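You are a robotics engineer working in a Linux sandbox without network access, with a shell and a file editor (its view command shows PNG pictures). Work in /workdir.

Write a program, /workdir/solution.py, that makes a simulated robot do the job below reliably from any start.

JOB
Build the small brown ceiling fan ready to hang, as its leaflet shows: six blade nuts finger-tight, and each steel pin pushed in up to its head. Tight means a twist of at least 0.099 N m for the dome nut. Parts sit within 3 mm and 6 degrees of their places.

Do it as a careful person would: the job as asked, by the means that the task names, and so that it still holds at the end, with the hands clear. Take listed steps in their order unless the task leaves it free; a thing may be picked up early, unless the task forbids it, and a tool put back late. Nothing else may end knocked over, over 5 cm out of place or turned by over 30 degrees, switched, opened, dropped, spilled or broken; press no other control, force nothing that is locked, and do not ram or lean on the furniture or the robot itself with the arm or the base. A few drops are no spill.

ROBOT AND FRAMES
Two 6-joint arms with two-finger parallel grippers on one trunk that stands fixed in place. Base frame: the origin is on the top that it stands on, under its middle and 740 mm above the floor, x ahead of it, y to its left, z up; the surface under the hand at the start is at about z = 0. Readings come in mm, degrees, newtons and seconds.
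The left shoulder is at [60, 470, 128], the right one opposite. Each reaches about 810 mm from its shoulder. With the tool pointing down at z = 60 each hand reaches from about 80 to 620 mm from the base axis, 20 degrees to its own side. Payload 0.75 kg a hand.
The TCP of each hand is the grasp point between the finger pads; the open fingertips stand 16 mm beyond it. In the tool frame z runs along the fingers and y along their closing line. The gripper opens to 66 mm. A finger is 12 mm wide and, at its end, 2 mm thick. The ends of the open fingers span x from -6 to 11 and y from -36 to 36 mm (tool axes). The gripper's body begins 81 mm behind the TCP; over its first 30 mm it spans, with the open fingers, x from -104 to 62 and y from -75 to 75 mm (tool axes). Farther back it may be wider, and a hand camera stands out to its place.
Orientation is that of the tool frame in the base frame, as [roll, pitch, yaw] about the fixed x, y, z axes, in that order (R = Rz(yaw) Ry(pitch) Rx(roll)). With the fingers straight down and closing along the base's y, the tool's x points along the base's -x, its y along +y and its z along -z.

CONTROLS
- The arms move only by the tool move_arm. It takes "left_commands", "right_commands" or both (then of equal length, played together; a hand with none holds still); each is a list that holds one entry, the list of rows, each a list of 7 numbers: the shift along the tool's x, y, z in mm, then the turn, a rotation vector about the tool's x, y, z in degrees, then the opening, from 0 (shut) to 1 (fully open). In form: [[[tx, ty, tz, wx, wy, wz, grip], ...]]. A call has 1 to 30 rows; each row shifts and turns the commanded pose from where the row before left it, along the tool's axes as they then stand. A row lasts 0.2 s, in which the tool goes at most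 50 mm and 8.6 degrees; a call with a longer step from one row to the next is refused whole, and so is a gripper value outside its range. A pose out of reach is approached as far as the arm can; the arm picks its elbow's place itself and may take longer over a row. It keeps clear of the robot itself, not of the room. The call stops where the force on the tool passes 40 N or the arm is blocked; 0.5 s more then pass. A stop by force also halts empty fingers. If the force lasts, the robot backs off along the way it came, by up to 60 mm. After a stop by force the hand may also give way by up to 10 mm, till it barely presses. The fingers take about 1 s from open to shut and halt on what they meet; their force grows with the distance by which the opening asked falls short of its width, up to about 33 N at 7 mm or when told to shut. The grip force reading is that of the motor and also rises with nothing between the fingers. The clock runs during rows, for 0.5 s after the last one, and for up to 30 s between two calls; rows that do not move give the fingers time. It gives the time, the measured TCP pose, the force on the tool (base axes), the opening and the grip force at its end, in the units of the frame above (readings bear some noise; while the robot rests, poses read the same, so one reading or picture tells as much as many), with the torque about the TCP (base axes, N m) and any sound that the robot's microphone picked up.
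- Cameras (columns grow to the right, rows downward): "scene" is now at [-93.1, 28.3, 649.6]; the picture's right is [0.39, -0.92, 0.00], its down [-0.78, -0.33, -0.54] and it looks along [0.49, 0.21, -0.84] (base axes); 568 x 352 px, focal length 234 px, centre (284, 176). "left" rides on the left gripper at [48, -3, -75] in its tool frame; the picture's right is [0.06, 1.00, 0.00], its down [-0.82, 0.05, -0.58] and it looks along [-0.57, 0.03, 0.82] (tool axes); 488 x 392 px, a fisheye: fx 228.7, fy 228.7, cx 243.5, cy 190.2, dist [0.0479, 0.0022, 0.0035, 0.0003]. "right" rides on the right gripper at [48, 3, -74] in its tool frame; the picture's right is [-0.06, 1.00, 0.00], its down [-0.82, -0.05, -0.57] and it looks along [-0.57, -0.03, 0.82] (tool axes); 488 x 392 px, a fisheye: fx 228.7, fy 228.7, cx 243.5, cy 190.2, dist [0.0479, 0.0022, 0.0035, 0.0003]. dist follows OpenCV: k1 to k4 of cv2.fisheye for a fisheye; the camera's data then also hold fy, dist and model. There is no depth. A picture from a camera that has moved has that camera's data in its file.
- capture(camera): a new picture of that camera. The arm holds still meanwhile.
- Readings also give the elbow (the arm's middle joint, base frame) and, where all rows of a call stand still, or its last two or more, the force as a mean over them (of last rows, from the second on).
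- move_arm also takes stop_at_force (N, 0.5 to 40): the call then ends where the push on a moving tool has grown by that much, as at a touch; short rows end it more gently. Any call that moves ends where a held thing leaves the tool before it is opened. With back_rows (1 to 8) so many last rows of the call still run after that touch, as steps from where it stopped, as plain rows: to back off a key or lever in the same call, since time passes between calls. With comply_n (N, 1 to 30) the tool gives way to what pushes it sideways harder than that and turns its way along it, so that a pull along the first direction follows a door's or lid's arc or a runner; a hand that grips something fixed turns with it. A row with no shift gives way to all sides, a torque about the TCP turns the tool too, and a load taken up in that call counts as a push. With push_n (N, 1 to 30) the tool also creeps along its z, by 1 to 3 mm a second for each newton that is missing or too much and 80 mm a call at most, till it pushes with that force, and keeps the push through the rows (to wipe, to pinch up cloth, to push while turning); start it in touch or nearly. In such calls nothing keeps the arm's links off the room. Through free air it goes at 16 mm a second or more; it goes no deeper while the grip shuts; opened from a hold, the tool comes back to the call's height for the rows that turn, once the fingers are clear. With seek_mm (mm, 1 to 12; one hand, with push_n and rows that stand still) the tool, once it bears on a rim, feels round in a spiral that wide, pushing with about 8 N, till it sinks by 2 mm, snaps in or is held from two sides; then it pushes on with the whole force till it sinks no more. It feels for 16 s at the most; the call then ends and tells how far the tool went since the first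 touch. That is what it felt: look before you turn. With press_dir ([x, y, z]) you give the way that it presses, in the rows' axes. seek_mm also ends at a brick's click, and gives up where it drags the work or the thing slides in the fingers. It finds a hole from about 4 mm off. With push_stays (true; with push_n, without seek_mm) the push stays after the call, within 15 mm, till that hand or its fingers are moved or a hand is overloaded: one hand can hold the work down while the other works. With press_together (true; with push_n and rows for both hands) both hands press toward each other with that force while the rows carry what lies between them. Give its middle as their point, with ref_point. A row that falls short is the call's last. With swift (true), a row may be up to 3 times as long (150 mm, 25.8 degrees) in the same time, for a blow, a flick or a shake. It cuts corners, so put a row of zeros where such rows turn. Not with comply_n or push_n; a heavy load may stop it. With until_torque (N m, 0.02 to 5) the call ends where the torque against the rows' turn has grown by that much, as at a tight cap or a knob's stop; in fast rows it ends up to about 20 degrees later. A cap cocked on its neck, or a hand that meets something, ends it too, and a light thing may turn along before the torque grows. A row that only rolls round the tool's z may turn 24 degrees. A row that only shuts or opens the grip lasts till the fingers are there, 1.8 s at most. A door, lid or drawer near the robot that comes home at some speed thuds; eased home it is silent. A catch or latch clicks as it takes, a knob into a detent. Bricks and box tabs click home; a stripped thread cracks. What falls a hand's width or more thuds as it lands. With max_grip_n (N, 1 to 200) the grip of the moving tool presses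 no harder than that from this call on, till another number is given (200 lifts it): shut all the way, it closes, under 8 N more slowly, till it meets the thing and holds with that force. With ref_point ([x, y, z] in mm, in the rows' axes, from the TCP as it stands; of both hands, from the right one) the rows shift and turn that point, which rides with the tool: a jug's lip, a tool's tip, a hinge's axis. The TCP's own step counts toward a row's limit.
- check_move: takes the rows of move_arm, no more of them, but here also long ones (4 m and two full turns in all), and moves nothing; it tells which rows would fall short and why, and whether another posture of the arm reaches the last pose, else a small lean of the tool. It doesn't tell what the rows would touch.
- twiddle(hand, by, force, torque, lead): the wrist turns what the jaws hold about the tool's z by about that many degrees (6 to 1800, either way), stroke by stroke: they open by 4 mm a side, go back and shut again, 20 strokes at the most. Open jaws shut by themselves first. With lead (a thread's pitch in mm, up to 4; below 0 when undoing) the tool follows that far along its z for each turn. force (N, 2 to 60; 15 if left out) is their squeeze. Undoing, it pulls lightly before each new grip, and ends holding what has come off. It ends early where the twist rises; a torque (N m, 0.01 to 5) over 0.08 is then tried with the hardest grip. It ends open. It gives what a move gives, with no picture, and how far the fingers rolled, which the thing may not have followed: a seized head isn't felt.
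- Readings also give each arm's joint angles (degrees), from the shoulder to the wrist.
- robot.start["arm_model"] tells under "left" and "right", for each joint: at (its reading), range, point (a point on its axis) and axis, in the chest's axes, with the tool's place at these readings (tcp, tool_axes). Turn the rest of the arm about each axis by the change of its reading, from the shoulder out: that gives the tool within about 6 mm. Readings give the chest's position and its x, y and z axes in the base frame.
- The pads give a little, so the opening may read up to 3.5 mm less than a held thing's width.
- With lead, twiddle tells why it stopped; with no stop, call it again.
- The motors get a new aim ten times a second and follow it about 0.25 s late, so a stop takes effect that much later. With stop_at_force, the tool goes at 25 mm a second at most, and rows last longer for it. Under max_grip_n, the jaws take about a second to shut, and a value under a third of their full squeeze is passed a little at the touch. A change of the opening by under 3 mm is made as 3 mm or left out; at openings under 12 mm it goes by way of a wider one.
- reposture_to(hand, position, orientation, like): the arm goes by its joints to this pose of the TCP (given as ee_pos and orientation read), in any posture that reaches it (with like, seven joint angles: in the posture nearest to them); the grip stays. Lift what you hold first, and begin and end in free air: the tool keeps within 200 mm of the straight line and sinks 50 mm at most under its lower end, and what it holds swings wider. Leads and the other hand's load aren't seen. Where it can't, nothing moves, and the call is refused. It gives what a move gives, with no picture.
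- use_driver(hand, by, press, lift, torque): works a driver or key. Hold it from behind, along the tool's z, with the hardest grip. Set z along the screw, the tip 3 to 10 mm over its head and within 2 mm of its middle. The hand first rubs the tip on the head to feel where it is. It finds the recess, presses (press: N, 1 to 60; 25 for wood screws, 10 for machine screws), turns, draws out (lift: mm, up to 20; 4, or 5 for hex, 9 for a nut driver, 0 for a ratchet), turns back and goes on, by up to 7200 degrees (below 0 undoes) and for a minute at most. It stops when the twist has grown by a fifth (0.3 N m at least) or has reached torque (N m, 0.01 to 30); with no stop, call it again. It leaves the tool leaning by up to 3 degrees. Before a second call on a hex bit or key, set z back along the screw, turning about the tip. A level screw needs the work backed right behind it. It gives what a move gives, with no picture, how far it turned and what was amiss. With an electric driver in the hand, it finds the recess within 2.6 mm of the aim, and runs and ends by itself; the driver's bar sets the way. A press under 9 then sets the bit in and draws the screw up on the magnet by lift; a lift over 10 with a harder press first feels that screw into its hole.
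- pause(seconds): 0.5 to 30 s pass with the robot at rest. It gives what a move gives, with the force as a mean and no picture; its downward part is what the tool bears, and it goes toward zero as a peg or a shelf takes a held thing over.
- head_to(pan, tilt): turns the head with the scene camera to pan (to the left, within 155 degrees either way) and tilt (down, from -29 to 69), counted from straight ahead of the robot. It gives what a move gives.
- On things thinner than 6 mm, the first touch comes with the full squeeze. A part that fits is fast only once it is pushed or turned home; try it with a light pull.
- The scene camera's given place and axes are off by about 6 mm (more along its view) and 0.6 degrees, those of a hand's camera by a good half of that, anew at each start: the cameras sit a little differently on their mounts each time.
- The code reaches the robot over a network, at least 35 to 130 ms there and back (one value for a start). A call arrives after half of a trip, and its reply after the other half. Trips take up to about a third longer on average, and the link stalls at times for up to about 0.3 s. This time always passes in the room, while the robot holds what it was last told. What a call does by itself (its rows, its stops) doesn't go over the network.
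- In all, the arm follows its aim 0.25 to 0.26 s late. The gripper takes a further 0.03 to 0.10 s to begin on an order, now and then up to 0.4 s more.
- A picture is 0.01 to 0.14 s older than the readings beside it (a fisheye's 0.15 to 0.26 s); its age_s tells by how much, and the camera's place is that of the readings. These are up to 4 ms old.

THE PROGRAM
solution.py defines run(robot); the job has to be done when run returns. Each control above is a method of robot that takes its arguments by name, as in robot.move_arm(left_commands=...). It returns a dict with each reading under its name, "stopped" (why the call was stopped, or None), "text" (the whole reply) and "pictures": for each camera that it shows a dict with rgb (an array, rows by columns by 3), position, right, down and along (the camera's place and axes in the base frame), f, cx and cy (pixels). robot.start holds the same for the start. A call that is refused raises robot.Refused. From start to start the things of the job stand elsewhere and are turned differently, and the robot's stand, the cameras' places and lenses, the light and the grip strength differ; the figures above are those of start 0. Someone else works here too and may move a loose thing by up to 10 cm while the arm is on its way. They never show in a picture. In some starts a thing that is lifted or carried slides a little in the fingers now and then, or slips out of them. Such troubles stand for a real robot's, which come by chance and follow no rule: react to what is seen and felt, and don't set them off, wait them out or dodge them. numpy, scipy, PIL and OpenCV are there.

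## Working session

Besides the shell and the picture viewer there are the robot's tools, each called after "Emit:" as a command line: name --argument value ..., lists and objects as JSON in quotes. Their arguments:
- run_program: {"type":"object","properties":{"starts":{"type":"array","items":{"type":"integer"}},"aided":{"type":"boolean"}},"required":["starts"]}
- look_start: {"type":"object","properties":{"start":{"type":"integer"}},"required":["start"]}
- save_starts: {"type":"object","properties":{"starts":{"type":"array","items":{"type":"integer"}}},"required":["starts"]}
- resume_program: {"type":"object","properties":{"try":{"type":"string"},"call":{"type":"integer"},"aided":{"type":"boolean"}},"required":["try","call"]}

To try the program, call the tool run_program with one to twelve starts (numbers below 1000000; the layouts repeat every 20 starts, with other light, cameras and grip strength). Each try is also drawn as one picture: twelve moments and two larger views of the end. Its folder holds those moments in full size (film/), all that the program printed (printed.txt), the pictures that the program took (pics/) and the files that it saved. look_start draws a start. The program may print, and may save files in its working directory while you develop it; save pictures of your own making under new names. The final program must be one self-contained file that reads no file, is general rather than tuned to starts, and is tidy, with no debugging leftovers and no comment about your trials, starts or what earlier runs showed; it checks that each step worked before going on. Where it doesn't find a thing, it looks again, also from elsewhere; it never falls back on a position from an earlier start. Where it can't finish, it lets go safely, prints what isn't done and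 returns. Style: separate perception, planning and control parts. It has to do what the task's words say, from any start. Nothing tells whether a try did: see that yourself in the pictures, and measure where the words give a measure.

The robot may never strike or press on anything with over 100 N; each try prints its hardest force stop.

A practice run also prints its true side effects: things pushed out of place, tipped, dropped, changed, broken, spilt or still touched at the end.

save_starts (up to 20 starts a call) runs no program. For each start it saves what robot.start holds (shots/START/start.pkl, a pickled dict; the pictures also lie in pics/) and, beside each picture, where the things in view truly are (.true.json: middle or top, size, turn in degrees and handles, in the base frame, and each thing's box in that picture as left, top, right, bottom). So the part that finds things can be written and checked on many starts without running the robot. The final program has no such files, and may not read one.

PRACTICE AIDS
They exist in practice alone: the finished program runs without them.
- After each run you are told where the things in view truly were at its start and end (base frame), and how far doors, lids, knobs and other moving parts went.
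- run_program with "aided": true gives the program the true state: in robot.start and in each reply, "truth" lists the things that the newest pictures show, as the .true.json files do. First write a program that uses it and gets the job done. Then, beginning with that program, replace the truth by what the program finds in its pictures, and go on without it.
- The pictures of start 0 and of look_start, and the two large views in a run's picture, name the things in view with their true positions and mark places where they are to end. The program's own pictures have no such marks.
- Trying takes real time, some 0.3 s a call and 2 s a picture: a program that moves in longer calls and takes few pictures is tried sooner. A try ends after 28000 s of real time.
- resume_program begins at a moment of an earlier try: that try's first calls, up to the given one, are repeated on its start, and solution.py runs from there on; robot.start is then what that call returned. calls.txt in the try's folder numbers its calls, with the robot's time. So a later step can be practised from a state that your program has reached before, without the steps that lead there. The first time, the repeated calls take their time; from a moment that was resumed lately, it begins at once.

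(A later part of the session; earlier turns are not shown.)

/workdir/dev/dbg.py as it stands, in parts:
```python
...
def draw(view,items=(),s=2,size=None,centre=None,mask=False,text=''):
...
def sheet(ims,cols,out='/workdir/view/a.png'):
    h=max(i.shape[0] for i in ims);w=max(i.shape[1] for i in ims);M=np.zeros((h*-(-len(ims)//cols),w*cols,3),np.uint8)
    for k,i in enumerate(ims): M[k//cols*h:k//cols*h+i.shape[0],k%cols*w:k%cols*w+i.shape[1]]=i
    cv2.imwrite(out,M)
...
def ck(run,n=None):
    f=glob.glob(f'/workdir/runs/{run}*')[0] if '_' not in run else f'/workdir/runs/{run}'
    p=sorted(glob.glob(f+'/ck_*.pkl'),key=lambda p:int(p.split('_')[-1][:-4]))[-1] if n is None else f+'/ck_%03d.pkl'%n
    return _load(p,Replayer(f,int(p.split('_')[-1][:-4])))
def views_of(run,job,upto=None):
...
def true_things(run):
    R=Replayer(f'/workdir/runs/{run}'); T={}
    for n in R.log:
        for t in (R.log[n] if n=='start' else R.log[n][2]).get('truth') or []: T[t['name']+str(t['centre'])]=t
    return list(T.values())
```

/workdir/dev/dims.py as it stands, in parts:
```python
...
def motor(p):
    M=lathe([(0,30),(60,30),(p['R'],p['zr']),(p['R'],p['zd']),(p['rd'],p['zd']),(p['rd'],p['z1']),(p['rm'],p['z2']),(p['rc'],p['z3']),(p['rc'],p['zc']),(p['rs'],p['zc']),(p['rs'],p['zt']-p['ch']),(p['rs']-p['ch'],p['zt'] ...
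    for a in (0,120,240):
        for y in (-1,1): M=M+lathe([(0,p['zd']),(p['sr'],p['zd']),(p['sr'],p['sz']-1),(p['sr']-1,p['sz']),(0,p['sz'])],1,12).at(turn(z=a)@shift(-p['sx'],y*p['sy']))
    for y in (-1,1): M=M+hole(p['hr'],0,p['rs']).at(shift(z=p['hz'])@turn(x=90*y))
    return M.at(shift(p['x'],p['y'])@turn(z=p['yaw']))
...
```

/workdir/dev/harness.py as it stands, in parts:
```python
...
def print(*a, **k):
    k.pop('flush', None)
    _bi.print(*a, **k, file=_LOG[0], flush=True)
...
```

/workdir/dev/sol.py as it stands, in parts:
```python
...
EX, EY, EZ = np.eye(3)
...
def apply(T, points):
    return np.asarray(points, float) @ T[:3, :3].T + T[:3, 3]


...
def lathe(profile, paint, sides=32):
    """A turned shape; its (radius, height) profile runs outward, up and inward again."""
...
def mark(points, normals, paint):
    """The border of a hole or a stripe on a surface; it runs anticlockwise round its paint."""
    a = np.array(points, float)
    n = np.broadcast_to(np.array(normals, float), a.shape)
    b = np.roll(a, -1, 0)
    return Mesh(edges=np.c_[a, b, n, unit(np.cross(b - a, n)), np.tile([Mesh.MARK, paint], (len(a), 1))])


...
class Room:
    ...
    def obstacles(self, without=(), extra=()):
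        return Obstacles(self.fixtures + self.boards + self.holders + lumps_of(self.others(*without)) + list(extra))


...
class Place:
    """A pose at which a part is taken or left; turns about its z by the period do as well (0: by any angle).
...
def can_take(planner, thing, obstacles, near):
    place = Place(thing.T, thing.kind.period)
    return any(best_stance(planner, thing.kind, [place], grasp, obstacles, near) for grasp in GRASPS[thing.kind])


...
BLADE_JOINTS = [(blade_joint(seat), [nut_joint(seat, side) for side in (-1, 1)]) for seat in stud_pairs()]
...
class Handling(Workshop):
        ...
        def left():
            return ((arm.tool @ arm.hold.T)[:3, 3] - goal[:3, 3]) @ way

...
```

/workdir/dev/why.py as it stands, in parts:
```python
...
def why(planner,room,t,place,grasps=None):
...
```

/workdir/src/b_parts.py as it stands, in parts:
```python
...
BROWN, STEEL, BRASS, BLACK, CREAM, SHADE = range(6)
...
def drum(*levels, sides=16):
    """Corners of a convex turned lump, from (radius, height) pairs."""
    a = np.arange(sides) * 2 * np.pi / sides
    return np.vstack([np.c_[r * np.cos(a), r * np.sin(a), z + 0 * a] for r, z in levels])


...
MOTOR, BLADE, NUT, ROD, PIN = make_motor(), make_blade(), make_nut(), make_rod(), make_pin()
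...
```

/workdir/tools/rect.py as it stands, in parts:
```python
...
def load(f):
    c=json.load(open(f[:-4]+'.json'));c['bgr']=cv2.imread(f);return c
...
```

View /workdir/start0/pics/000_scene.png

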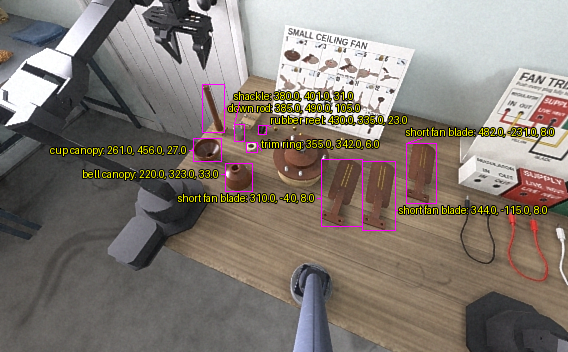

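```bash
cd /workdir && export OPENBLAS_NUM_THREADS=1 && ls runs | tail -15 && ls runs/024_start0 && cat > /tmp/a.py <<'E'
exec(open('/workdir/dev/dbg.py').read())
exec(open('/workdir/dev/why.py').read())
import builtins; print=builtins.print
for s in (0,1):
    job=ck('024_start%d'%s); job.open_joints=[j for j,_ in BLADE_JOINTS]
    room=job.room
    for t in room.things:
        ok=can_take(job.left.planner,t,room.obstacles([t]),job.left.q) if not t.fitted else None
        print(t.kind.name,t.T[:3,3],'r %.0f'%np.hypot(*(t.T[:2,3]-job.motor.T[:2,3])),ok)
        if ok is False and t.kind is NUT: why(job.left.planner,room,t,Place(t.T,t.kind.period))
E
python /tmp/a.py
```

```text
023_start2
023_start4
023_start5
023_start6
023_start9
024_start0
024_start1
024_start2
024_start3
024_start4
024_start5
024_start6
024_start7
024_start8
024_start9
calls.txt
ck_046.pkl
film
film.png
follow.pkl
log.pkl
log.txt
pics
printed.txt
solution.py
motor [341.01 152.13   0.  ] r 0 None
blade [207.2   0.1   0. ] r 203 True
blade [ 241.5  -116.23    0.  ] r 286 False
blade [ 380.46 -225.39    0.  ] r 380 False
rod [390.11 492.9   10.  ] r 344 True
bell canopy [225.54 324.61   0.  ] r 208 True
cup canopy [266.69 457.91   0.  ] r 315 True
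trim ring [359.9  344.03   0.  ] r 193 True
reel [435.56 337.29  23.  ] r 208 True
shackle [385.38 403.92   0.  ] r 256 True
pin [485.05 427.52  14.3 ] r 311 True
pin [445.26 427.17  14.3 ] r 294 False
pin [524.9  427.59  14.3 ] r 331 True
nut [473.55 298.95   0.  ] r 198 True
nut [502.91 232.67   0.  ] r 181 True
nut [514.25  50.39   0.  ] r 201 True
nut [412.01  92.09   0.  ] r 93 False
nut (0, 0, 1.8) lean 0 ['h0: motor -15.8|motor -7.2|motor -11.3|motor -7.2', 'h0: motor -18.1|motor -7.2|motor -12.1|motor -7.0', 'h0: motor -9.2|motor -7.2|motor -9.0|motor -6.7', 'h0: motor -15.3|motor -7.2|motor -11.8|motor -7.2', 'h0: motor -17.7|motor -7.2|motor -11.7|motor -7.0', 'h0: motor -9.2|motor -7.2|motor -9.0|motor -7.2']
nut (0, 0, np.float64(2.545859034533108)) lean 15 ['h-1: motor -21.9|motor -9.1|motor -17.4|motor -7.3', 'h59: fix -2.0,motor -16.8|fix -1.6,motor -7.3|fix -2.5,motor -11.9|motor -7.3', 'h119: motor -8.1|ok|motor -8.0|motor -5.9', 'h179: motor -9.0|motor -4.1|motor -9.2|motor -6.1', 'h-121: motor -19.2|motor -7.3|motor -14.7|motor -7.3', 'h-61: motor -15.9|motor -7.4|motor -15.9|motor -7.3']
nut (0, 0, np.float64(3.3976149610516373)) lean 25 ['h-1: motor -26.2|motor -14.3|motor -21.7|motor -7.3', 'h59: motor -15.8|motor -6.9|motor -10.8|motor -7.3', 'h119: unreach|unreach|unreach|unreach', 'h179: motor -8.8|unreach|motor -8.7|motor -7.3', 'h-121: motor -20.2|motor -7.8|motor -15.4|motor -7.3', 'h-61: motor -22.5|motor -14.3|motor -21.7|motor -7.3']
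nut (0, 0, np.float64(4.182597469025439)) lean 35 ['h-1: motor -31.6|motor -19.3|motor -27.1|motor -10.9', 'h59: motor -13.4|motor -7.2|motor -9.1|motor -7.9', 'h119: unreach|unreach|unreach|unreach', 'h179: unreach|unreach|unreach|unreach', 'h-121: motor -19.9|motor -7.8|motor -15.0|motor -7.9', 'h-61: motor -28.1|motor -19.3|motor -27.1|motor -10.1']
nut (0, 0, np.float64(4.876955262170047)) lean 45 ['h-1: motor -33.7|motor -24.5|motor -33.5|motor -15.5', 'h59: motor -10.7|motor -4.8|motor -9.7|motor -7.3', 'h119: unreach|unreach|unreach|unreach', 'h179: unreach|unreach|unreach|unreach', 'h-121: fix -0.5,motor -19.3|motor -8.0|motor -14.4|motor -8.1', 'h-61: motor -34.1|motor -25.6|motor -33.1|motor -15.4']
nut (0, 0, np.float64(2.545859034533108)) lean 15 ['h179: motor -6.9|motor -1.8|motor -9.1|motor -5.1', 'h-121: motor -19.8|motor -7.5|motor -15.0|motor -7.6', 'h-61: motor -22.9|motor -9.4|motor -18.7|motor -7.6', 'h-1: motor -26.2|motor -9.9|motor -23.4|motor -7.6', 'h59: fix -0.7,motor -15.9|fix -3.1,motor -7.5|fix -1.2,motor -11.4|fix -0.9,motor -7.6', 'h119: motor -6.6|ok|motor -7.8|motor -5.1']
nut (0, 0, np.float64(3.8)) lean 30 ['h179: unreach|unreach|unreach|unreach', 'h-121: motor -19.8|motor -8.0|motor -15.0|motor -7.3', 'h-61: motor -31.8|motor -17.4|motor -27.3|motor -10.4', 'h-1: motor -31.8|motor -17.2|motor -29.4|motor -12.3', 'h59: motor -13.3|motor -7.4|motor -9.2|motor -7.3', 'h119: unreach|unreach|unreach|unreach']
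nut [398.12 210.12   0.  ] r 81 False
nut (0, 0, 1.8) lean 0 ['h0: motor -22.4|motor -9.6|motor -20.5|motor -7.2', 'h0: motor -20.9|motor -8.9|motor -19.0|motor -7.2', 'h0: motor -25.5|motor -9.7|motor -19.5|motor -7.2', 'h0: motor -21.3|motor -7.2|motor -18.1|motor -7.2', 'h0: motor -19.9|motor -7.2|motor -16.8|motor -7.2', 'h0: motor -25.4|motor -9.7|motor -19.4|motor -7.2']
nut (0, 0, np.float64(2.545859034533108)) lean 15 ['h13: motor -27.9|motor -15.6|motor -24.7|motor -7.8', 'h73: motor -26.1|motor -15.5|motor -23.6|motor -7.3', 'h133: unreach|unreach|unreach|unreach', 'h-167: motor -15.4|motor -7.3|motor -13.9|motor -6.1', 'h-107: motor -12.9|motor -7.3|motor -12.1|motor -6.1', 'h-47: motor -24.2|motor -8.9|motor -19.2|motor -7.3']
nut (0, 0, np.float64(3.3976149610516373)) lean 25 ['h13: motor -31.6|motor -20.5|motor -29.2|motor -9.0', 'h73: motor -31.6|motor -20.5|motor -28.3|motor -8.5', 'h133: unreach|unreach|unreach|unreach', 'h-167: motor -9.2|motor -2.6|motor -8.7|motor -7.3', 'h-107: motor -9.2|motor -0.4|motor -8.7|motor -7.3', 'h-47: motor -24.1|motor -7.8|motor -19.6|motor -7.3']
nut (0, 0, np.float64(4.182597469025439)) lean 35 ['h13: motor -32.5|motor -25.3|motor -32.6|motor -14.1', 'h73: motor -32.5|motor -25.8|motor -32.2|motor -14.0', 'h133: unreach|unreach|unreach|unreach', 'h-167: fix -0.9,motor -9.1|fix -3.1|fix -0.0,motor -8.5|motor -7.2', 'h-107: motor -7.6|ok|motor -8.5|motor -7.2', 'h-47: unreach|motor -7.8|unreach|motor -7.9']
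nut (0, 0, np.float64(4.876955262170047)) lean 45 ['h13: motor -34.1|motor -29.8|motor -33.5|motor -15.9', 'h73: fix -0.9,motor -34.1|fix -2.2,motor -30.1|motor -33.5|motor -15.5', 'h133: unreach|unreach|unreach|unreach', 'h-167: motor -3.7|board -10.8,board -7.0,board -10.8,board -10.8,board -3.1|motor -1.7|fix -2.5,motor -7.2', 'h-107: motor -2.9|ok|motor -1.0|motor -7.2', 'h-47: motor -21.7|motor -8.0|motor -17.2|unreach']
nut (0, 0, np.float64(2.545859034533108)) lean 15 ['h-167: motor -9.7|motor -5.1|motor -9.1|motor -7.4', 'h-107: motor -7.8|motor -4.4|motor -9.1|motor -7.4', 'h-47: motor -24.4|motor -8.9|motor -19.5|motor -7.6', 'h13: motor -31.1|motor -16.5|motor -28.0|motor -8.8', 'h73: motor -30.3|motor -16.0|motor -27.2|motor -8.1', 'h133: motor -25.3|motor -9.9|motor -20.8|motor -7.6']
nut (0, 0, np.float64(3.8)) lean 30 ['h-167: motor -6.4|board -4.6,board -4.8,board -1.2|motor -7.7|motor -6.9', 'h-107: motor -6.4|ok|motor -7.0|motor -6.9', 'h-47: motor -23.7|motor -8.0|motor -19.0|motor -7.8', 'h13: motor -31.8|motor -22.4|motor -33.2|motor -14.3', 'h73: motor -31.8|motor -22.8|motor -33.2|motor -14.0', 'h133: motor -24.5|motor -8.7|motor -20.0|fix -3.7,motor -7.8']
nut [479.61 198.15   0.  ] r 146 True
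motor [333.83 144.07   0.  ] r 0 None
blade [246.68 -19.31   0.  ] r 185 True
blade [ 222.6  -120.03    0.  ] r 287 False
blade [ 181.29 -302.94    0.  ] r 472 False
rod [389.73 483.33  10.  ] r 344 True
bell canopy [239.59 304.93   0.  ] r 186 True
cup canopy [259.13 434.11   0.  ] r 300 True
trim ring [334.47 303.29   0.  ] r 159 True
reel [432.41 327.1   23.  ] r 208 True
shackle [398.89 426.03   0.  ] r 289 True
pin [443.64 416.2   14.3 ] r 293 False
pin [483.74 415.82  14.3 ] r 310 True
pin [523.93 415.02  14.3 ] r 331 True
nut [464.94 124.99   0.  ] r 132 True
nut [416.53 192.7    0.  ] r 96 True
nut [434.59 158.01   0.  ] r 102 False
nut (0, 0, 1.8) lean 0 ['h0: motor -7.3|motor -4.1|motor -9.0|motor -4.1', 'h0: motor -12.2|motor -7.0|motor -9.0|motor -4.8', 'h0: motor -9.2|motor -4.5|motor -9.0|motor -4.2', 'h0: motor -7.3|motor -4.3|motor -9.0|motor -2.7', 'h0: motor -12.2|motor -7.0|motor -9.0|motor -4.5', 'h0: motor -9.2|motor -4.1|motor -9.0|motor -4.1']
nut (0, 0, np.float64(2.545859034533108)) lean 15 ['h34: motor -14.2|motor -7.1|motor -14.2|motor -7.3', 'h94: fix -1.2,motor -11.6|motor -6.9|fix -0.5,motor -9.5|motor -5.4', 'h154: fix -0.2,motor -8.1|ok|fix -0.6,motor -8.0|fix -1.6,motor -2.6', 'h-146: motor -8.1|ok|motor -7.0|motor -0.8', 'h-86: motor -11.1|motor -6.9|motor -9.5|motor -5.4', 'h-26: motor -15.9|motor -7.1|motor -14.2|motor -7.3']
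nut (0, 0, np.float64(3.3976149610516373)) lean 25 ['h34: motor -20.8|motor -10.0|motor -16.3|motor -7.3', 'h94: motor -12.5|motor -7.8|motor -9.4|fix -0.1,motor -6.6', 'h154: motor -5.0|unreach|motor -4.3|ok', 'h-146: fix -0.7|ok|ok|ok', 'h-86: motor -10.2|motor -6.2|motor -9.4|motor -5.1', 'h-26: motor -20.8|motor -10.2|motor -17.5|motor -7.3']
nut (0, 0, np.float64(4.182597469025439)) lean 35 ['h34: motor -27.0|motor -16.5|motor -22.5|motor -9.1', 'h94: motor -10.8|unreach|motor -9.1|motor -7.9', 'h154: unreach|unreach|unreach|unreach', 'h-146: ok|board -2.6,board -4.2,board -2.6,board -2.6|ok|fix -3.1', 'h-86: motor -9.5|motor -5.2|motor -9.1|motor -5.4', 'h-26: motor -27.0|motor -16.5|motor -22.5|motor -8.1']
nut (0, 0, np.float64(4.876955262170047)) lean 45 ['h34: motor -34.1|motor -22.4|motor -33.1|motor -14.2', 'h94: unreach|unreach|unreach|unreach', 'h154: unreach|unreach|unreach|unreach', 'h-146: board -4.3,board -2.4,board -21.4,board -25.9,board -25.9,board -22.6|board -0.2,board -18.0,board -4.6,board -33.8,board -39.7,board -39.7,board -10.2|board -2.7,board -2.4,board -21.4,board -24.3,board -24.3,board -22.6|board -10.3,board -10.3,board -10.3,board -10.3', 'h-86: motor -9.7|motor -1.3|motor -9.7|motor -5.5', 'h-26: motor -34.1|motor -22.4|motor -33.1|motor -14.7']
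nut (0, 0, np.float64(2.545859034533108)) lean 15 ['h-146: board -1.7,board -7.8,motor -4.2|board -1.8|board -1.7,board -6.3,motor -2.9|ok', 'h-86: motor -10.4|motor -6.6|motor -9.8|motor -5.4', 'h-26: motor -20.6|motor -7.5|motor -18.1|motor -7.6', 'h34: motor -18.0|motor -7.5|motor -16.2|motor -7.6', 'h94: fix -4.2,motor -11.2|fix -2.6,motor -7.5|fix -3.4,motor -9.8|motor -6.9', 'h154: board -8.7,board -6.2,motor -6.3|board -4.6,board -0.9|board -7.9,board -4.6,motor -7.8|fix -1.2,motor -0.2']
nut (0, 0, np.float64(3.8)) lean 30 ['h-146: fix -0.3,board -6.4,board -21.6,board -18.3,board -9.9|fix -1.6,board -17.0,board -20.8,board -18.5|fix -0.9,board -4.9,board -21.6,board -17.4,board -9.9|fix -0.3,board -18.5,board -14.1', 'h-86: motor -9.3|motor -5.1|motor -9.2|motor -5.6', 'h-26: motor -28.4|motor -15.9|motor -25.9|motor -8.2', 'h34: motor -27.8|motor -16.2|motor -24.7|motor -7.8', 'h94: motor -11.4|motor -7.5|motor -9.7|motor -7.3', 'h154: unreach|unreach|unreach|unreach']
nut [460.57 267.24   0.  ] r 177 True
nut [402.72  86.35   0.  ] r 90 False
nut (0, 0, 1.8) lean 0 ['h0: motor -19.6|motor -7.2|motor -13.7|motor -7.2', 'h0: motor -15.3|motor -7.2|motor -12.7|motor -7.2', 'h0: motor -14.4|motor -7.2|motor -10.9|motor -7.2', 'h0: motor -19.7|motor -7.2|motor -13.7|motor -7.2', 'h0: motor -15.8|motor -7.2|motor -12.6|motor -7.2', 'h0: motor -15.2|motor -7.2|motor -11.3|motor -7.2']
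nut (0, 0, np.float64(2.545859034533108)) lean 15 ['h48: fix -0.3,motor -19.2|motor -7.3|motor -14.7|motor -7.3', 'h108: motor -8.4|motor -4.1|motor -9.2|motor -6.1', 'h168: motor -8.1|motor -3.2|motor -8.1|motor -6.1', 'h-132: motor -18.5|motor -7.3|motor -13.9|motor -7.3', 'h-72: motor -21.9|motor -10.8|motor -17.8|motor -7.3', 'h-12: motor -21.9|motor -10.8|motor -17.4|motor -7.3']
nut (0, 0, np.float64(3.3976149610516373)) lean 25 ['h48: fix -1.1,motor -19.5|fix -2.4,motor -7.8|fix -1.7,motor -14.9|motor -7.3', 'h108: unreach|unreach|unreach|unreach', 'h168: motor -8.8|unreach|motor -8.7|motor -7.3', 'h-132: motor -17.8|motor -7.8|motor -13.3|motor -7.3', 'h-72: motor -26.2|motor -15.1|motor -22.7|motor -7.3', 'h-12: motor -26.2|motor -15.0|motor -21.9|motor -7.3']
nut (0, 0, np.float64(4.182597469025439)) lean 35 ['h48: motor -18.8|motor -7.8|motor -14.1|fix -1.3,motor -7.9', 'h108: unreach|unreach|unreach|unreach', 'h168: unreach|unreach|unreach|unreach', 'h-132: fix -2.8,motor -17.5|motor -7.8|fix -1.9,motor -13.0|motor -7.9', 'h-72: motor -31.6|motor -20.5|motor -27.1|motor -12.0', 'h-12: motor -31.6|motor -20.5|motor -27.1|motor -11.3']
nut (0, 0, np.float64(4.876955262170047)) lean 45 ['h48: motor -17.9|motor -8.0|motor -13.2|motor -8.1', 'h108: unreach|unreach|unreach|unreach', 'h168: unreach|unreach|unreach|unreach', 'h-132: motor -16.5|fix -1.4,motor -8.0|motor -11.8|fix -0.7,motor -8.1', 'h-72: motor -34.1|motor -25.8|motor -33.5|motor -15.5', 'h-12: motor -34.1|motor -26.1|motor -33.5|motor -15.5']
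nut (0, 0, np.float64(2.545859034533108)) lean 15 ['h-132: motor -18.6|motor -7.5|motor -13.6|motor -7.6', 'h-72: motor -27.2|motor -11.0|motor -24.0|motor -7.6', 'h-12: motor -25.3|motor -11.0|motor -24.0|motor -7.6', 'h48: fix -1.4,motor -18.8|motor -7.5|fix -0.6,motor -14.3|motor -7.6', 'h108: motor -6.8|motor -2.2|motor -9.1|motor -5.1', 'h168: motor -6.8|motor -0.4|motor -9.1|motor -5.1']
nut (0, 0, np.float64(3.8)) lean 30 ['h-132: fix -1.3,motor -17.6|motor -7.5|fix -0.5,motor -13.1|motor -7.3', 'h-72: motor -31.8|motor -18.1|motor -31.4|motor -13.3', 'h-12: motor -31.8|motor -18.4|motor -31.3|motor -13.0', 'h48: motor -18.7|motor -7.6|motor -14.0|fix -2.7,motor -7.3', 'h108: unreach|unreach|unreach|unreach', 'h168: unreach|unreach|unreach|unreach']
nut [478.2  230.94   0.  ] r 168 True
```

```bash
cd /workdir && export OPENBLAS_NUM_THREADS=1 && cat > /tmp/a.py <<'E'
import json,glob,numpy as np
for s in range(20):
    T={}
    for f in glob.glob(f'shots/{s}/pics/*.true.json'):
        d=json.load(open(f))
        L=d if isinstance(d,list) else d.get('things',d)
        for t in L: T[t['name']+str(t['centre'])]=t
    if s==0:
        for t in T.values(): print(t)
    print(s,[(t['centre'][:2],round(np.hypot(t['centre'][0]-335,t['centre'][1]-150)),round(np.degrees(np.arctan2(t['centre'][1]-150,t['centre'][0]-335)))) for t in T.values() if 'nut' in t['name']])
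E
python /tmp/a.py; ls runs | grep -v start | head; ls runs | tr '\n' ' '
```

```text
{'name': 'short fan blade', 'centre': [310.0, -4.0, 8.0], 'size': [244.0, 80.0, 16.0], 'yaw': -1.0, 'tilt': 0, 'foot_top_z': [0.0, 16.0], 'box': [-32, -18, 76, 141]}
{'name': 'short fan blade', 'centre': [344.0, -115.0, 8.0], 'size': [244.0, 80.0, 16.0], 'yaw': 2.0, 'tilt': 0, 'foot_top_z': [0.0, 16.0], 'box': [-33, 14, 46, 149]}
{'name': 'short fan blade', 'centre': [482.0, -231.0, 8.0], 'size': [244.0, 80.0, 16.0], 'yaw': -1.0, 'tilt': 0, 'foot_top_z': [0.0, 16.0], 'box': [-35, 87, 19, 183]}
{'name': 'down rod', 'centre': [385.0, 490.0, 105.0], 'size': [28.0, 28.0, 190.0], 'yaw': -90.0, 'tilt': 0, 'foot_top_z': [10.0, 200.0], 'box': [248, 100, 279, 170]}
{'name': 'steel pin', 'centre': [440.0, 410.0, 15.0], 'size': [13.0, 13.0, 48.0], 'yaw': -177.0, 'tilt': 90, 'foot_top_z': [8.0, 21.0], 'box': [195, 131, 222, 139]}
{'name': 'bell canopy', 'centre': [220.0, 323.0, 33.0], 'size': [90.0, 90.0, 66.0], 'yaw': -90.0, 'tilt': 0, 'foot_top_z': [0.0, 66.0], 'box': [121, -29, 195, 38]}
{'name': 'trim ring', 'centre': [355.0, 342.0, 6.0], 'size': [36.0, 36.0, 12.0], 'yaw': -76.0, 'tilt': 0, 'foot_top_z': [0.0, 12.0], 'box': [159, 72, 183, 96]}
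{'name': 'cup canopy', 'centre': [261.0, 456.0, 27.0], 'size': [88.0, 88.0, 54.0], 'yaw': -79.0, 'tilt': 0, 'foot_top_z': [0.0, 54.0], 'box': [209, -1, 279, 62]}
{'name': 'shackle', 'centre': [380.0, 401.0, 31.0], 'size': [28.0, 28.0, 61.0], 'yaw': -59.0, 'tilt': 0, 'foot_top_z': [0.0, 61.0], 'box': [187, 91, 215, 120]}
{'name': 'steel pin', 'centre': [480.0, 410.0, 15.0], 'size': [13.0, 13.0, 48.0], 'yaw': -3.0, 'tilt': 90, 'foot_top_z': [8.0, 21.0], 'box': [195, 151, 220, 159]}
{'name': 'rubber reel', 'centre': [430.0, 335.0, 23.0], 'size': [30.0, 30.0, 19.0], 'yaw': 0.0, 'tilt': 90, 'foot_top_z': [8.0, 38.0], 'box': [158, 119, 174, 138]}
{'name': 'steel pin', 'centre': [520.0, 410.0, 15.0], 'size': [13.0, 13.0, 48.0], 'yaw': -177.0, 'tilt': 90, 'foot_top_z': [8.0, 21.0], 'box': [195, 169, 220, 176]}
{'name': 'dome nut', 'centre': [393.0, 209.0, 8.0], 'size': [13.0, 15.0, 15.0], 'yaw': -83.0, 'tilt': 0, 'foot_top_z': [0.0, 15.0], 'box': [100, 100, 110, 110]}
{'name': 'dome nut', 'centre': [468.0, 296.0, 8.0], 'size': [13.0, 15.0, 15.0], 'yaw': -92.0, 'tilt': 0, 'foot_top_z': [0.0, 15.0]}
{'name': 'dome nut', 'centre': [497.0, 230.0, 8.0], 'size': [13.0, 15.0, 15.0], 'yaw': -88.0, 'tilt': 0, 'foot_top_z': [0.0, 15.0]}
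{'name': 'dome nut', 'centre': [474.0, 196.0, 8.0], 'size': [13.0, 15.0, 15.0], 'yaw': -126.0, 'tilt': 0, 'foot_top_z': [0.0, 15.0], 'box': [101, 139, 111, 148]}
0 [([393.0, 209.0], 83, 45), ([468.0, 296.0], 197, 48), ([497.0, 230.0], 181, 26), ([474.0, 196.0], 146, 18)]
1 [([460.0, 275.0], 177, 45), ([435.0, 166.0], 101, 9), ([477.0, 240.0], 168, 32), ([405.0, 93.0], 90, -39)]
2 [([389.0, 240.0], 105, 59), ([479.0, 292.0], 202, 45), ([490.0, 226.0], 173, 26), ([460.0, 149.0], 125, 0)]
3 [([388.0, 365.0], 221, 76), ([499.0, 325.0], 240, 47), ([501.0, 261.0], 200, 34), ([451.0, 140.0], 116, -5)]
4 [([500.0, 329.0], 243, 47), ([450.0, 242.0], 147, 39), ([443.0, 201.0], 119, 25), ([408.0, 66.0], 111, -49)]
5 [([434.0, 234.0], 130, 40), ([459.0, 277.0], 177, 46), ([449.0, 142.0], 114, -4), ([497.0, 252.0], 191, 32)]
6 [([444.0, 227.0], 133, 35), ([480.0, 250.0], 176, 35), ([430.0, 94.0], 110, -31), ([441.0, 269.0], 159, 48)]
7 [([451.0, 197.0], 125, 22), ([409.0, 191.0], 85, 29), ([449.0, 141.0], 114, -5), ([500.0, 217.0], 178, 22)]
8 [([460.0, 261.0], 167, 42), ([444.0, 162.0], 110, 6), ([419.0, 82.0], 108, -39), ([467.0, 75.0], 152, -30)]
9 [([530.0, 334.0], 268, 43), ([448.0, 216.0], 131, 30), ([496.0, 209.0], 171, 20), ([450.0, 138.0], 116, -6)]
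10 [([377.0, 224.0], 85, 60), ([424.0, 161.0], 90, 7), ([451.0, 234.0], 143, 36), ([503.0, 162.0], 168, 4)]
11 [([438.0, 202.0], 115, 27), ([500.0, 256.0], 196, 33), ([409.0, 246.0], 121, 52), ([436.0, 158.0], 101, 5)]
12 [([427.0, 195.0], 102, 26), ([420.0, 149.0], 85, -1), ([459.0, 94.0], 136, -24), ([385.0, 245.0], 107, 62)]
13 [([503.0, 344.0], 257, 49), ([377.0, 236.0], 96, 64), ([472.0, 300.0], 203, 48), ([456.0, 98.0], 132, -23)]
14 [([422.0, 244.0], 128, 47), ([488.0, 276.0], 198, 39), ([423.0, 91.0], 106, -34), ([418.0, 174.0], 86, 16)]
15 [([373.0, 394.0], 247, 81), ([495.0, 306.0], 223, 44), ([443.0, 136.0], 109, -7), ([491.0, 178.0], 158, 10)]
16 [([402.0, 227.0], 102, 49), ([483.0, 311.0], 219, 47), ([452.0, 258.0], 159, 43), ([450.0, 129.0], 117, -10)]
17 [([459.0, 195.0], 132, 20), ([504.0, 285.0], 216, 39), ([417.0, 75.0], 111, -42), ([486.0, 140.0], 151, -4)]
18 [([458.0, 235.0], 150, 35), ([408.0, 225.0], 105, 46), ([436.0, 151.0], 101, 1), ([448.0, 84.0], 131, -30)]
19 [([459.0, 211.0], 138, 26), ([405.0, 370.0], 231, 72), ([460.0, 290.0], 188, 48), ([434.0, 68.0], 129, -40)]
002_start1 003_start0 004_start0 005_start0 006_start0 006_start1 007_start0 007_start2 007_start3 008_start2 009_start2 010_start0 011_start0 012_start0 013_start0 014_start0 015_start0 016_start0 017_start0 018_start0 019_start1 019_start2 019_start3 019_start4 019_start5 019_start6 019_start7 019_start8 020_start2 021_start3 021_start7 021_start8 022_start3 023_start0 023_start1 023_start10 023_start11 023_start12 023_start2 023_start4 023_start5 023_start6 023_start9 024_start0 024_start1 024_start2 024_start3 024_start4 024_start5 024_start6 024_start7 024_start8 024_start9 
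```

```bash
cd /workdir && export OPENBLAS_NUM_THREADS=1 && cat > /tmp/a.py <<'E'
exec(open('/workdir/dev/dbg.py').read())
import builtins; print=builtins.print
for s in range(10):
    T=true_things('024_start%d'%s)
    print(s,sorted([(round(np.hypot(t['centre'][0]-335,t['centre'][1]-150)),round(np.degrees(np.arctan2(t['centre'][1]-150,t['centre'][0]-335)))) for t in T if 'nut' in t['name']]))
for t in T: print(t)
job=ck('024_start0'); V=views_of('024_start0',job)
sheet([draw(v,[(MOTOR.mesh,job.motor.T)],s=3,size=165,centre=job.motor.T[:3,3]+(30,0,20),text=v.n) for v in V[:16]],4)
E
python /tmp/a.py
```

```text
0 [(83, 45), (94, -40), (146, 18), (181, 26), (197, 48), (201, -31)]
1 [(90, -39), (96, 31), (101, 9), (132, -7), (168, 32), (177, 45)]
2 [(105, 59), (122, 34), (125, 0), (173, 26), (202, 45), (212, -33)]
3 [(116, -5), (200, 34), (221, 76), (240, 47)]
4 [(111, -49), (119, 25), (147, 39), (243, 47)]
5 [(107, -28), (114, -4), (130, 40), (165, 3), (177, 46), (191, 32)]
6 [(84, -44), (110, -31), (133, 35), (159, 48), (167, 12), (176, 35)]
7 [(85, 29), (114, -5), (125, 22), (139, -31), (178, 22), (219, -46)]
8 [(108, -39), (109, 34), (110, 6), (152, -30), (167, 42), (169, 5)]
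9 [(96, 19), (116, -6), (131, 30), (151, -31), (171, 20), (268, 43)]
{'name': 'short fan blade', 'centre': [274.0, -12.0, 8.0], 'size': [244.0, 80.0, 16.0], 'yaw': 1.0, 'tilt': 0, 'foot_top_z': [0.0, 16.0]}
{'name': 'short fan blade', 'centre': [370.0, -112.0, 8.0], 'size': [244.0, 80.0, 16.0], 'yaw': 0.0, 'tilt': 0, 'foot_top_z': [0.0, 16.0]}
{'name': 'short fan blade', 'centre': [313.0, -257.0, 8.0], 'size': [244.0, 80.0, 16.0], 'yaw': -8.0, 'tilt': 0, 'foot_top_z': [0.0, 16.0]}
{'name': 'down rod', 'centre': [385.0, 490.0, 105.0], 'size': [28.0, 28.0, 190.0], 'yaw': -90.0, 'tilt': 0, 'foot_top_z': [10.0, 200.0]}
{'name': 'steel pin', 'centre': [440.0, 410.0, 15.0], 'size': [13.0, 13.0, 48.0], 'yaw': -177.0, 'tilt': 90, 'foot_top_z': [8.0, 21.0]}
{'name': 'bell canopy', 'centre': [287.0, 318.0, 33.0], 'size': [90.0, 90.0, 66.0], 'yaw': -81.0, 'tilt': 0, 'foot_top_z': [0.0, 66.0]}
{'name': 'trim ring', 'centre': [387.0, 241.0, 6.0], 'size': [36.0, 36.0, 12.0], 'yaw': -96.0, 'tilt': 0, 'foot_top_z': [0.0, 12.0]}
{'name': 'cup canopy', 'centre': [286.0, 470.0, 27.0], 'size': [88.0, 88.0, 54.0], 'yaw': -101.0, 'tilt': 0, 'foot_top_z': [0.0, 54.0]}
{'name': 'shackle', 'centre': [455.0, 292.0, 31.0], 'size': [28.0, 28.0, 61.0], 'yaw': -85.0, 'tilt': 0, 'foot_top_z': [0.0, 61.0]}
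{'name': 'steel pin', 'centre': [480.0, 410.0, 15.0], 'size': [13.0, 13.0, 48.0], 'yaw': -3.0, 'tilt': 90, 'foot_top_z': [8.0, 21.0]}
{'name': 'rubber reel', 'centre': [430.0, 335.0, 23.0], 'size': [30.0, 30.0, 19.0], 'yaw': 0.0, 'tilt': 90, 'foot_top_z': [8.0, 38.0]}
{'name': 'steel pin', 'centre': [520.0, 410.0, 15.0], 'size': [13.0, 13.0, 48.0], 'yaw': -177.0, 'tilt': 90, 'foot_top_z': [8.0, 21.0]}
{'name': 'dome nut', 'centre': [530.0, 334.0, 8.0], 'size': [13.0, 15.0, 15.0], 'yaw': -108.0, 'tilt': 0, 'foot_top_z': [0.0, 15.0]}
{'name': 'dome nut', 'centre': [448.0, 216.0, 8.0], 'size': [13.0, 15.0, 15.0], 'yaw': -82.0, 'tilt': 0, 'foot_top_z': [0.0, 15.0]}
{'name': 'dome nut', 'centre': [496.0, 209.0, 8.0], 'size': [13.0, 15.0, 15.0], 'yaw': -86.0, 'tilt': 0, 'foot_top_z': [0.0, 15.0]}
{'name': 'dome nut', 'centre': [450.0, 138.0, 8.0], 'size': [13.0, 15.0, 15.0], 'yaw': -122.0, 'tilt': 0, 'foot_top_z': [0.0, 15.0]}
{'name': 'dome nut', 'centre': [465.0, 73.0, 8.0], 'size': [13.0, 15.0, 15.0], 'yaw': -108.0, 'tilt': 0, 'foot_top_z': [0.0, 15.0]}
{'name': 'dome nut', 'centre': [426.0, 181.0, 8.0], 'size': [13.0, 15.0, 15.0], 'yaw': -92.0, 'tilt': 0, 'foot_top_z': [0.0, 15.0]}
{'name': 'studded fan motor', 'centre': [335.0, 150.0, 84.0], 'size': [176.0, 175.0, 108.0], 'yaw': -90.0, 'tilt': 0, 'foot_top_z': [30.0, 138.0]}
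```

View /workdir/view/a.png

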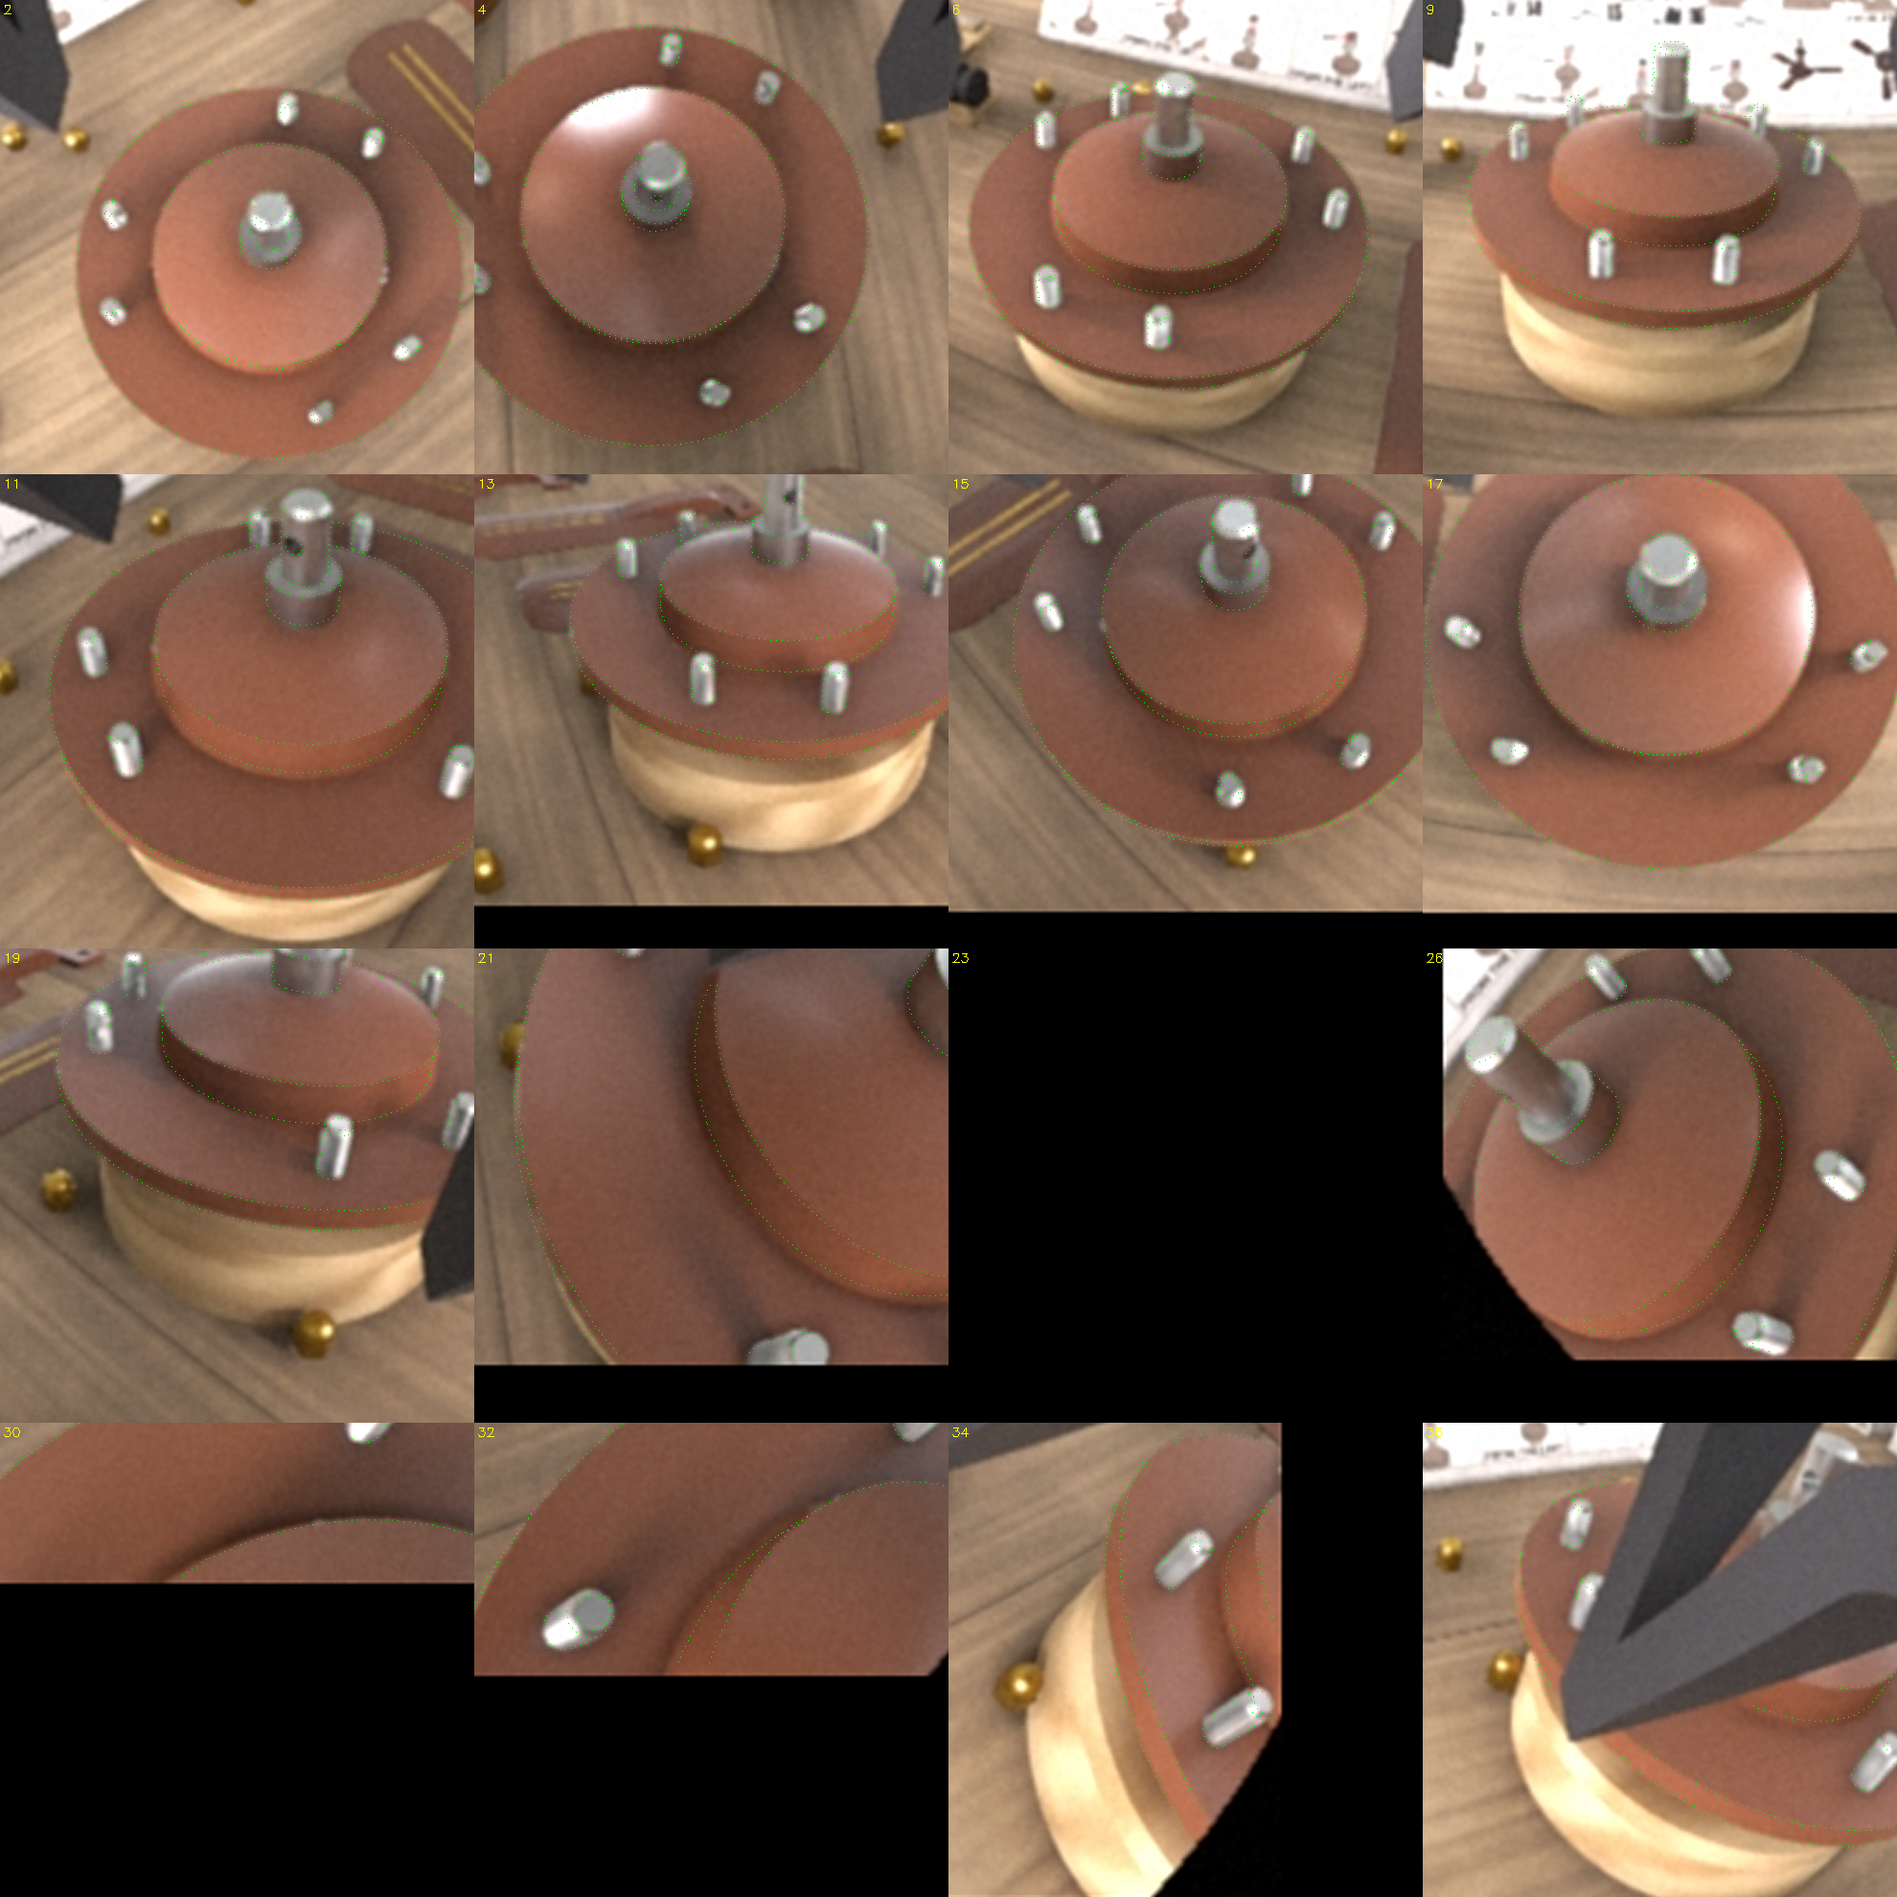

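```bash
cd /workdir && export OPENBLAS_NUM_THREADS=1 && cat > /tmp/a.py <<'E'
exec(open('/workdir/dev/dbg.py').read())
import builtins; print=builtins.print
job=ck('024_start0'); V=views_of('024_start0',job)
print(job.left.chain.limits, job.left.chain.hand, job.left.chain.upper, job.left.chain.fore)
print([ (round(l.corners[:,0].min()),round(l.corners[:,1].min())) for l,_ in job.room.boards])
B=apply(job.motor.T,MOTOR.mesh.triangles)
def ring(R,z): return mark(drum((R,z),sides=64),EZ,CREAM)
ims=[]
for v in V:
  if v.n in (9,13,19,34):
    Bm=apply(job.motor.T,lathe([(0,63),(88,64),(88,72),(0,72)],BROWN,48).triangles)
    ims.append(draw(v,[(ring(74.3,0),job.motor.T,(0,255,0),Bm),(ring(74.3,40),job.motor.T,(255,0,0),Bm),(ring(74.3,50),job.motor.T,(0,0,255),Bm)],s=5,size=165,centre=job.motor.T[:3,3]+(0,0,20) if v.n!=34 else job.motor.T[:3,3]+(50,50,20),text=v.n))
sheet(ims,2)
E
python /tmp/a.py
```

```text
[[-175.  175.]
 [-104.   70.]
 [   2.  178.]
 [-175.  175.]
 [-105.  126.]
 [-175.  175.]] [[  1.     0.     0.     0.  ]
 [ -0.     1.     0.     0.  ]
 [  0.     0.     1.   199.72]
 [  0.     0.     0.     1.  ]] [ 59.57 300.08] 299.96323034280795
[(475, -420), (475, -390), (479, -360), (747, -330), (747, -300), (747, -270), (743, -240), (743, -210), (743, -180), (743, -150), (723, -120), (555, -90), (555, -60), (555, -30), (555, 0), (551, 30), (555, 60), (551, 90), (551, 120), (551, 150), (547, 180), (551, 210), (547, 240), (547, 270), (547, 300), (547, 330), (567, 360), (655, 390), (743, 420)]
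```

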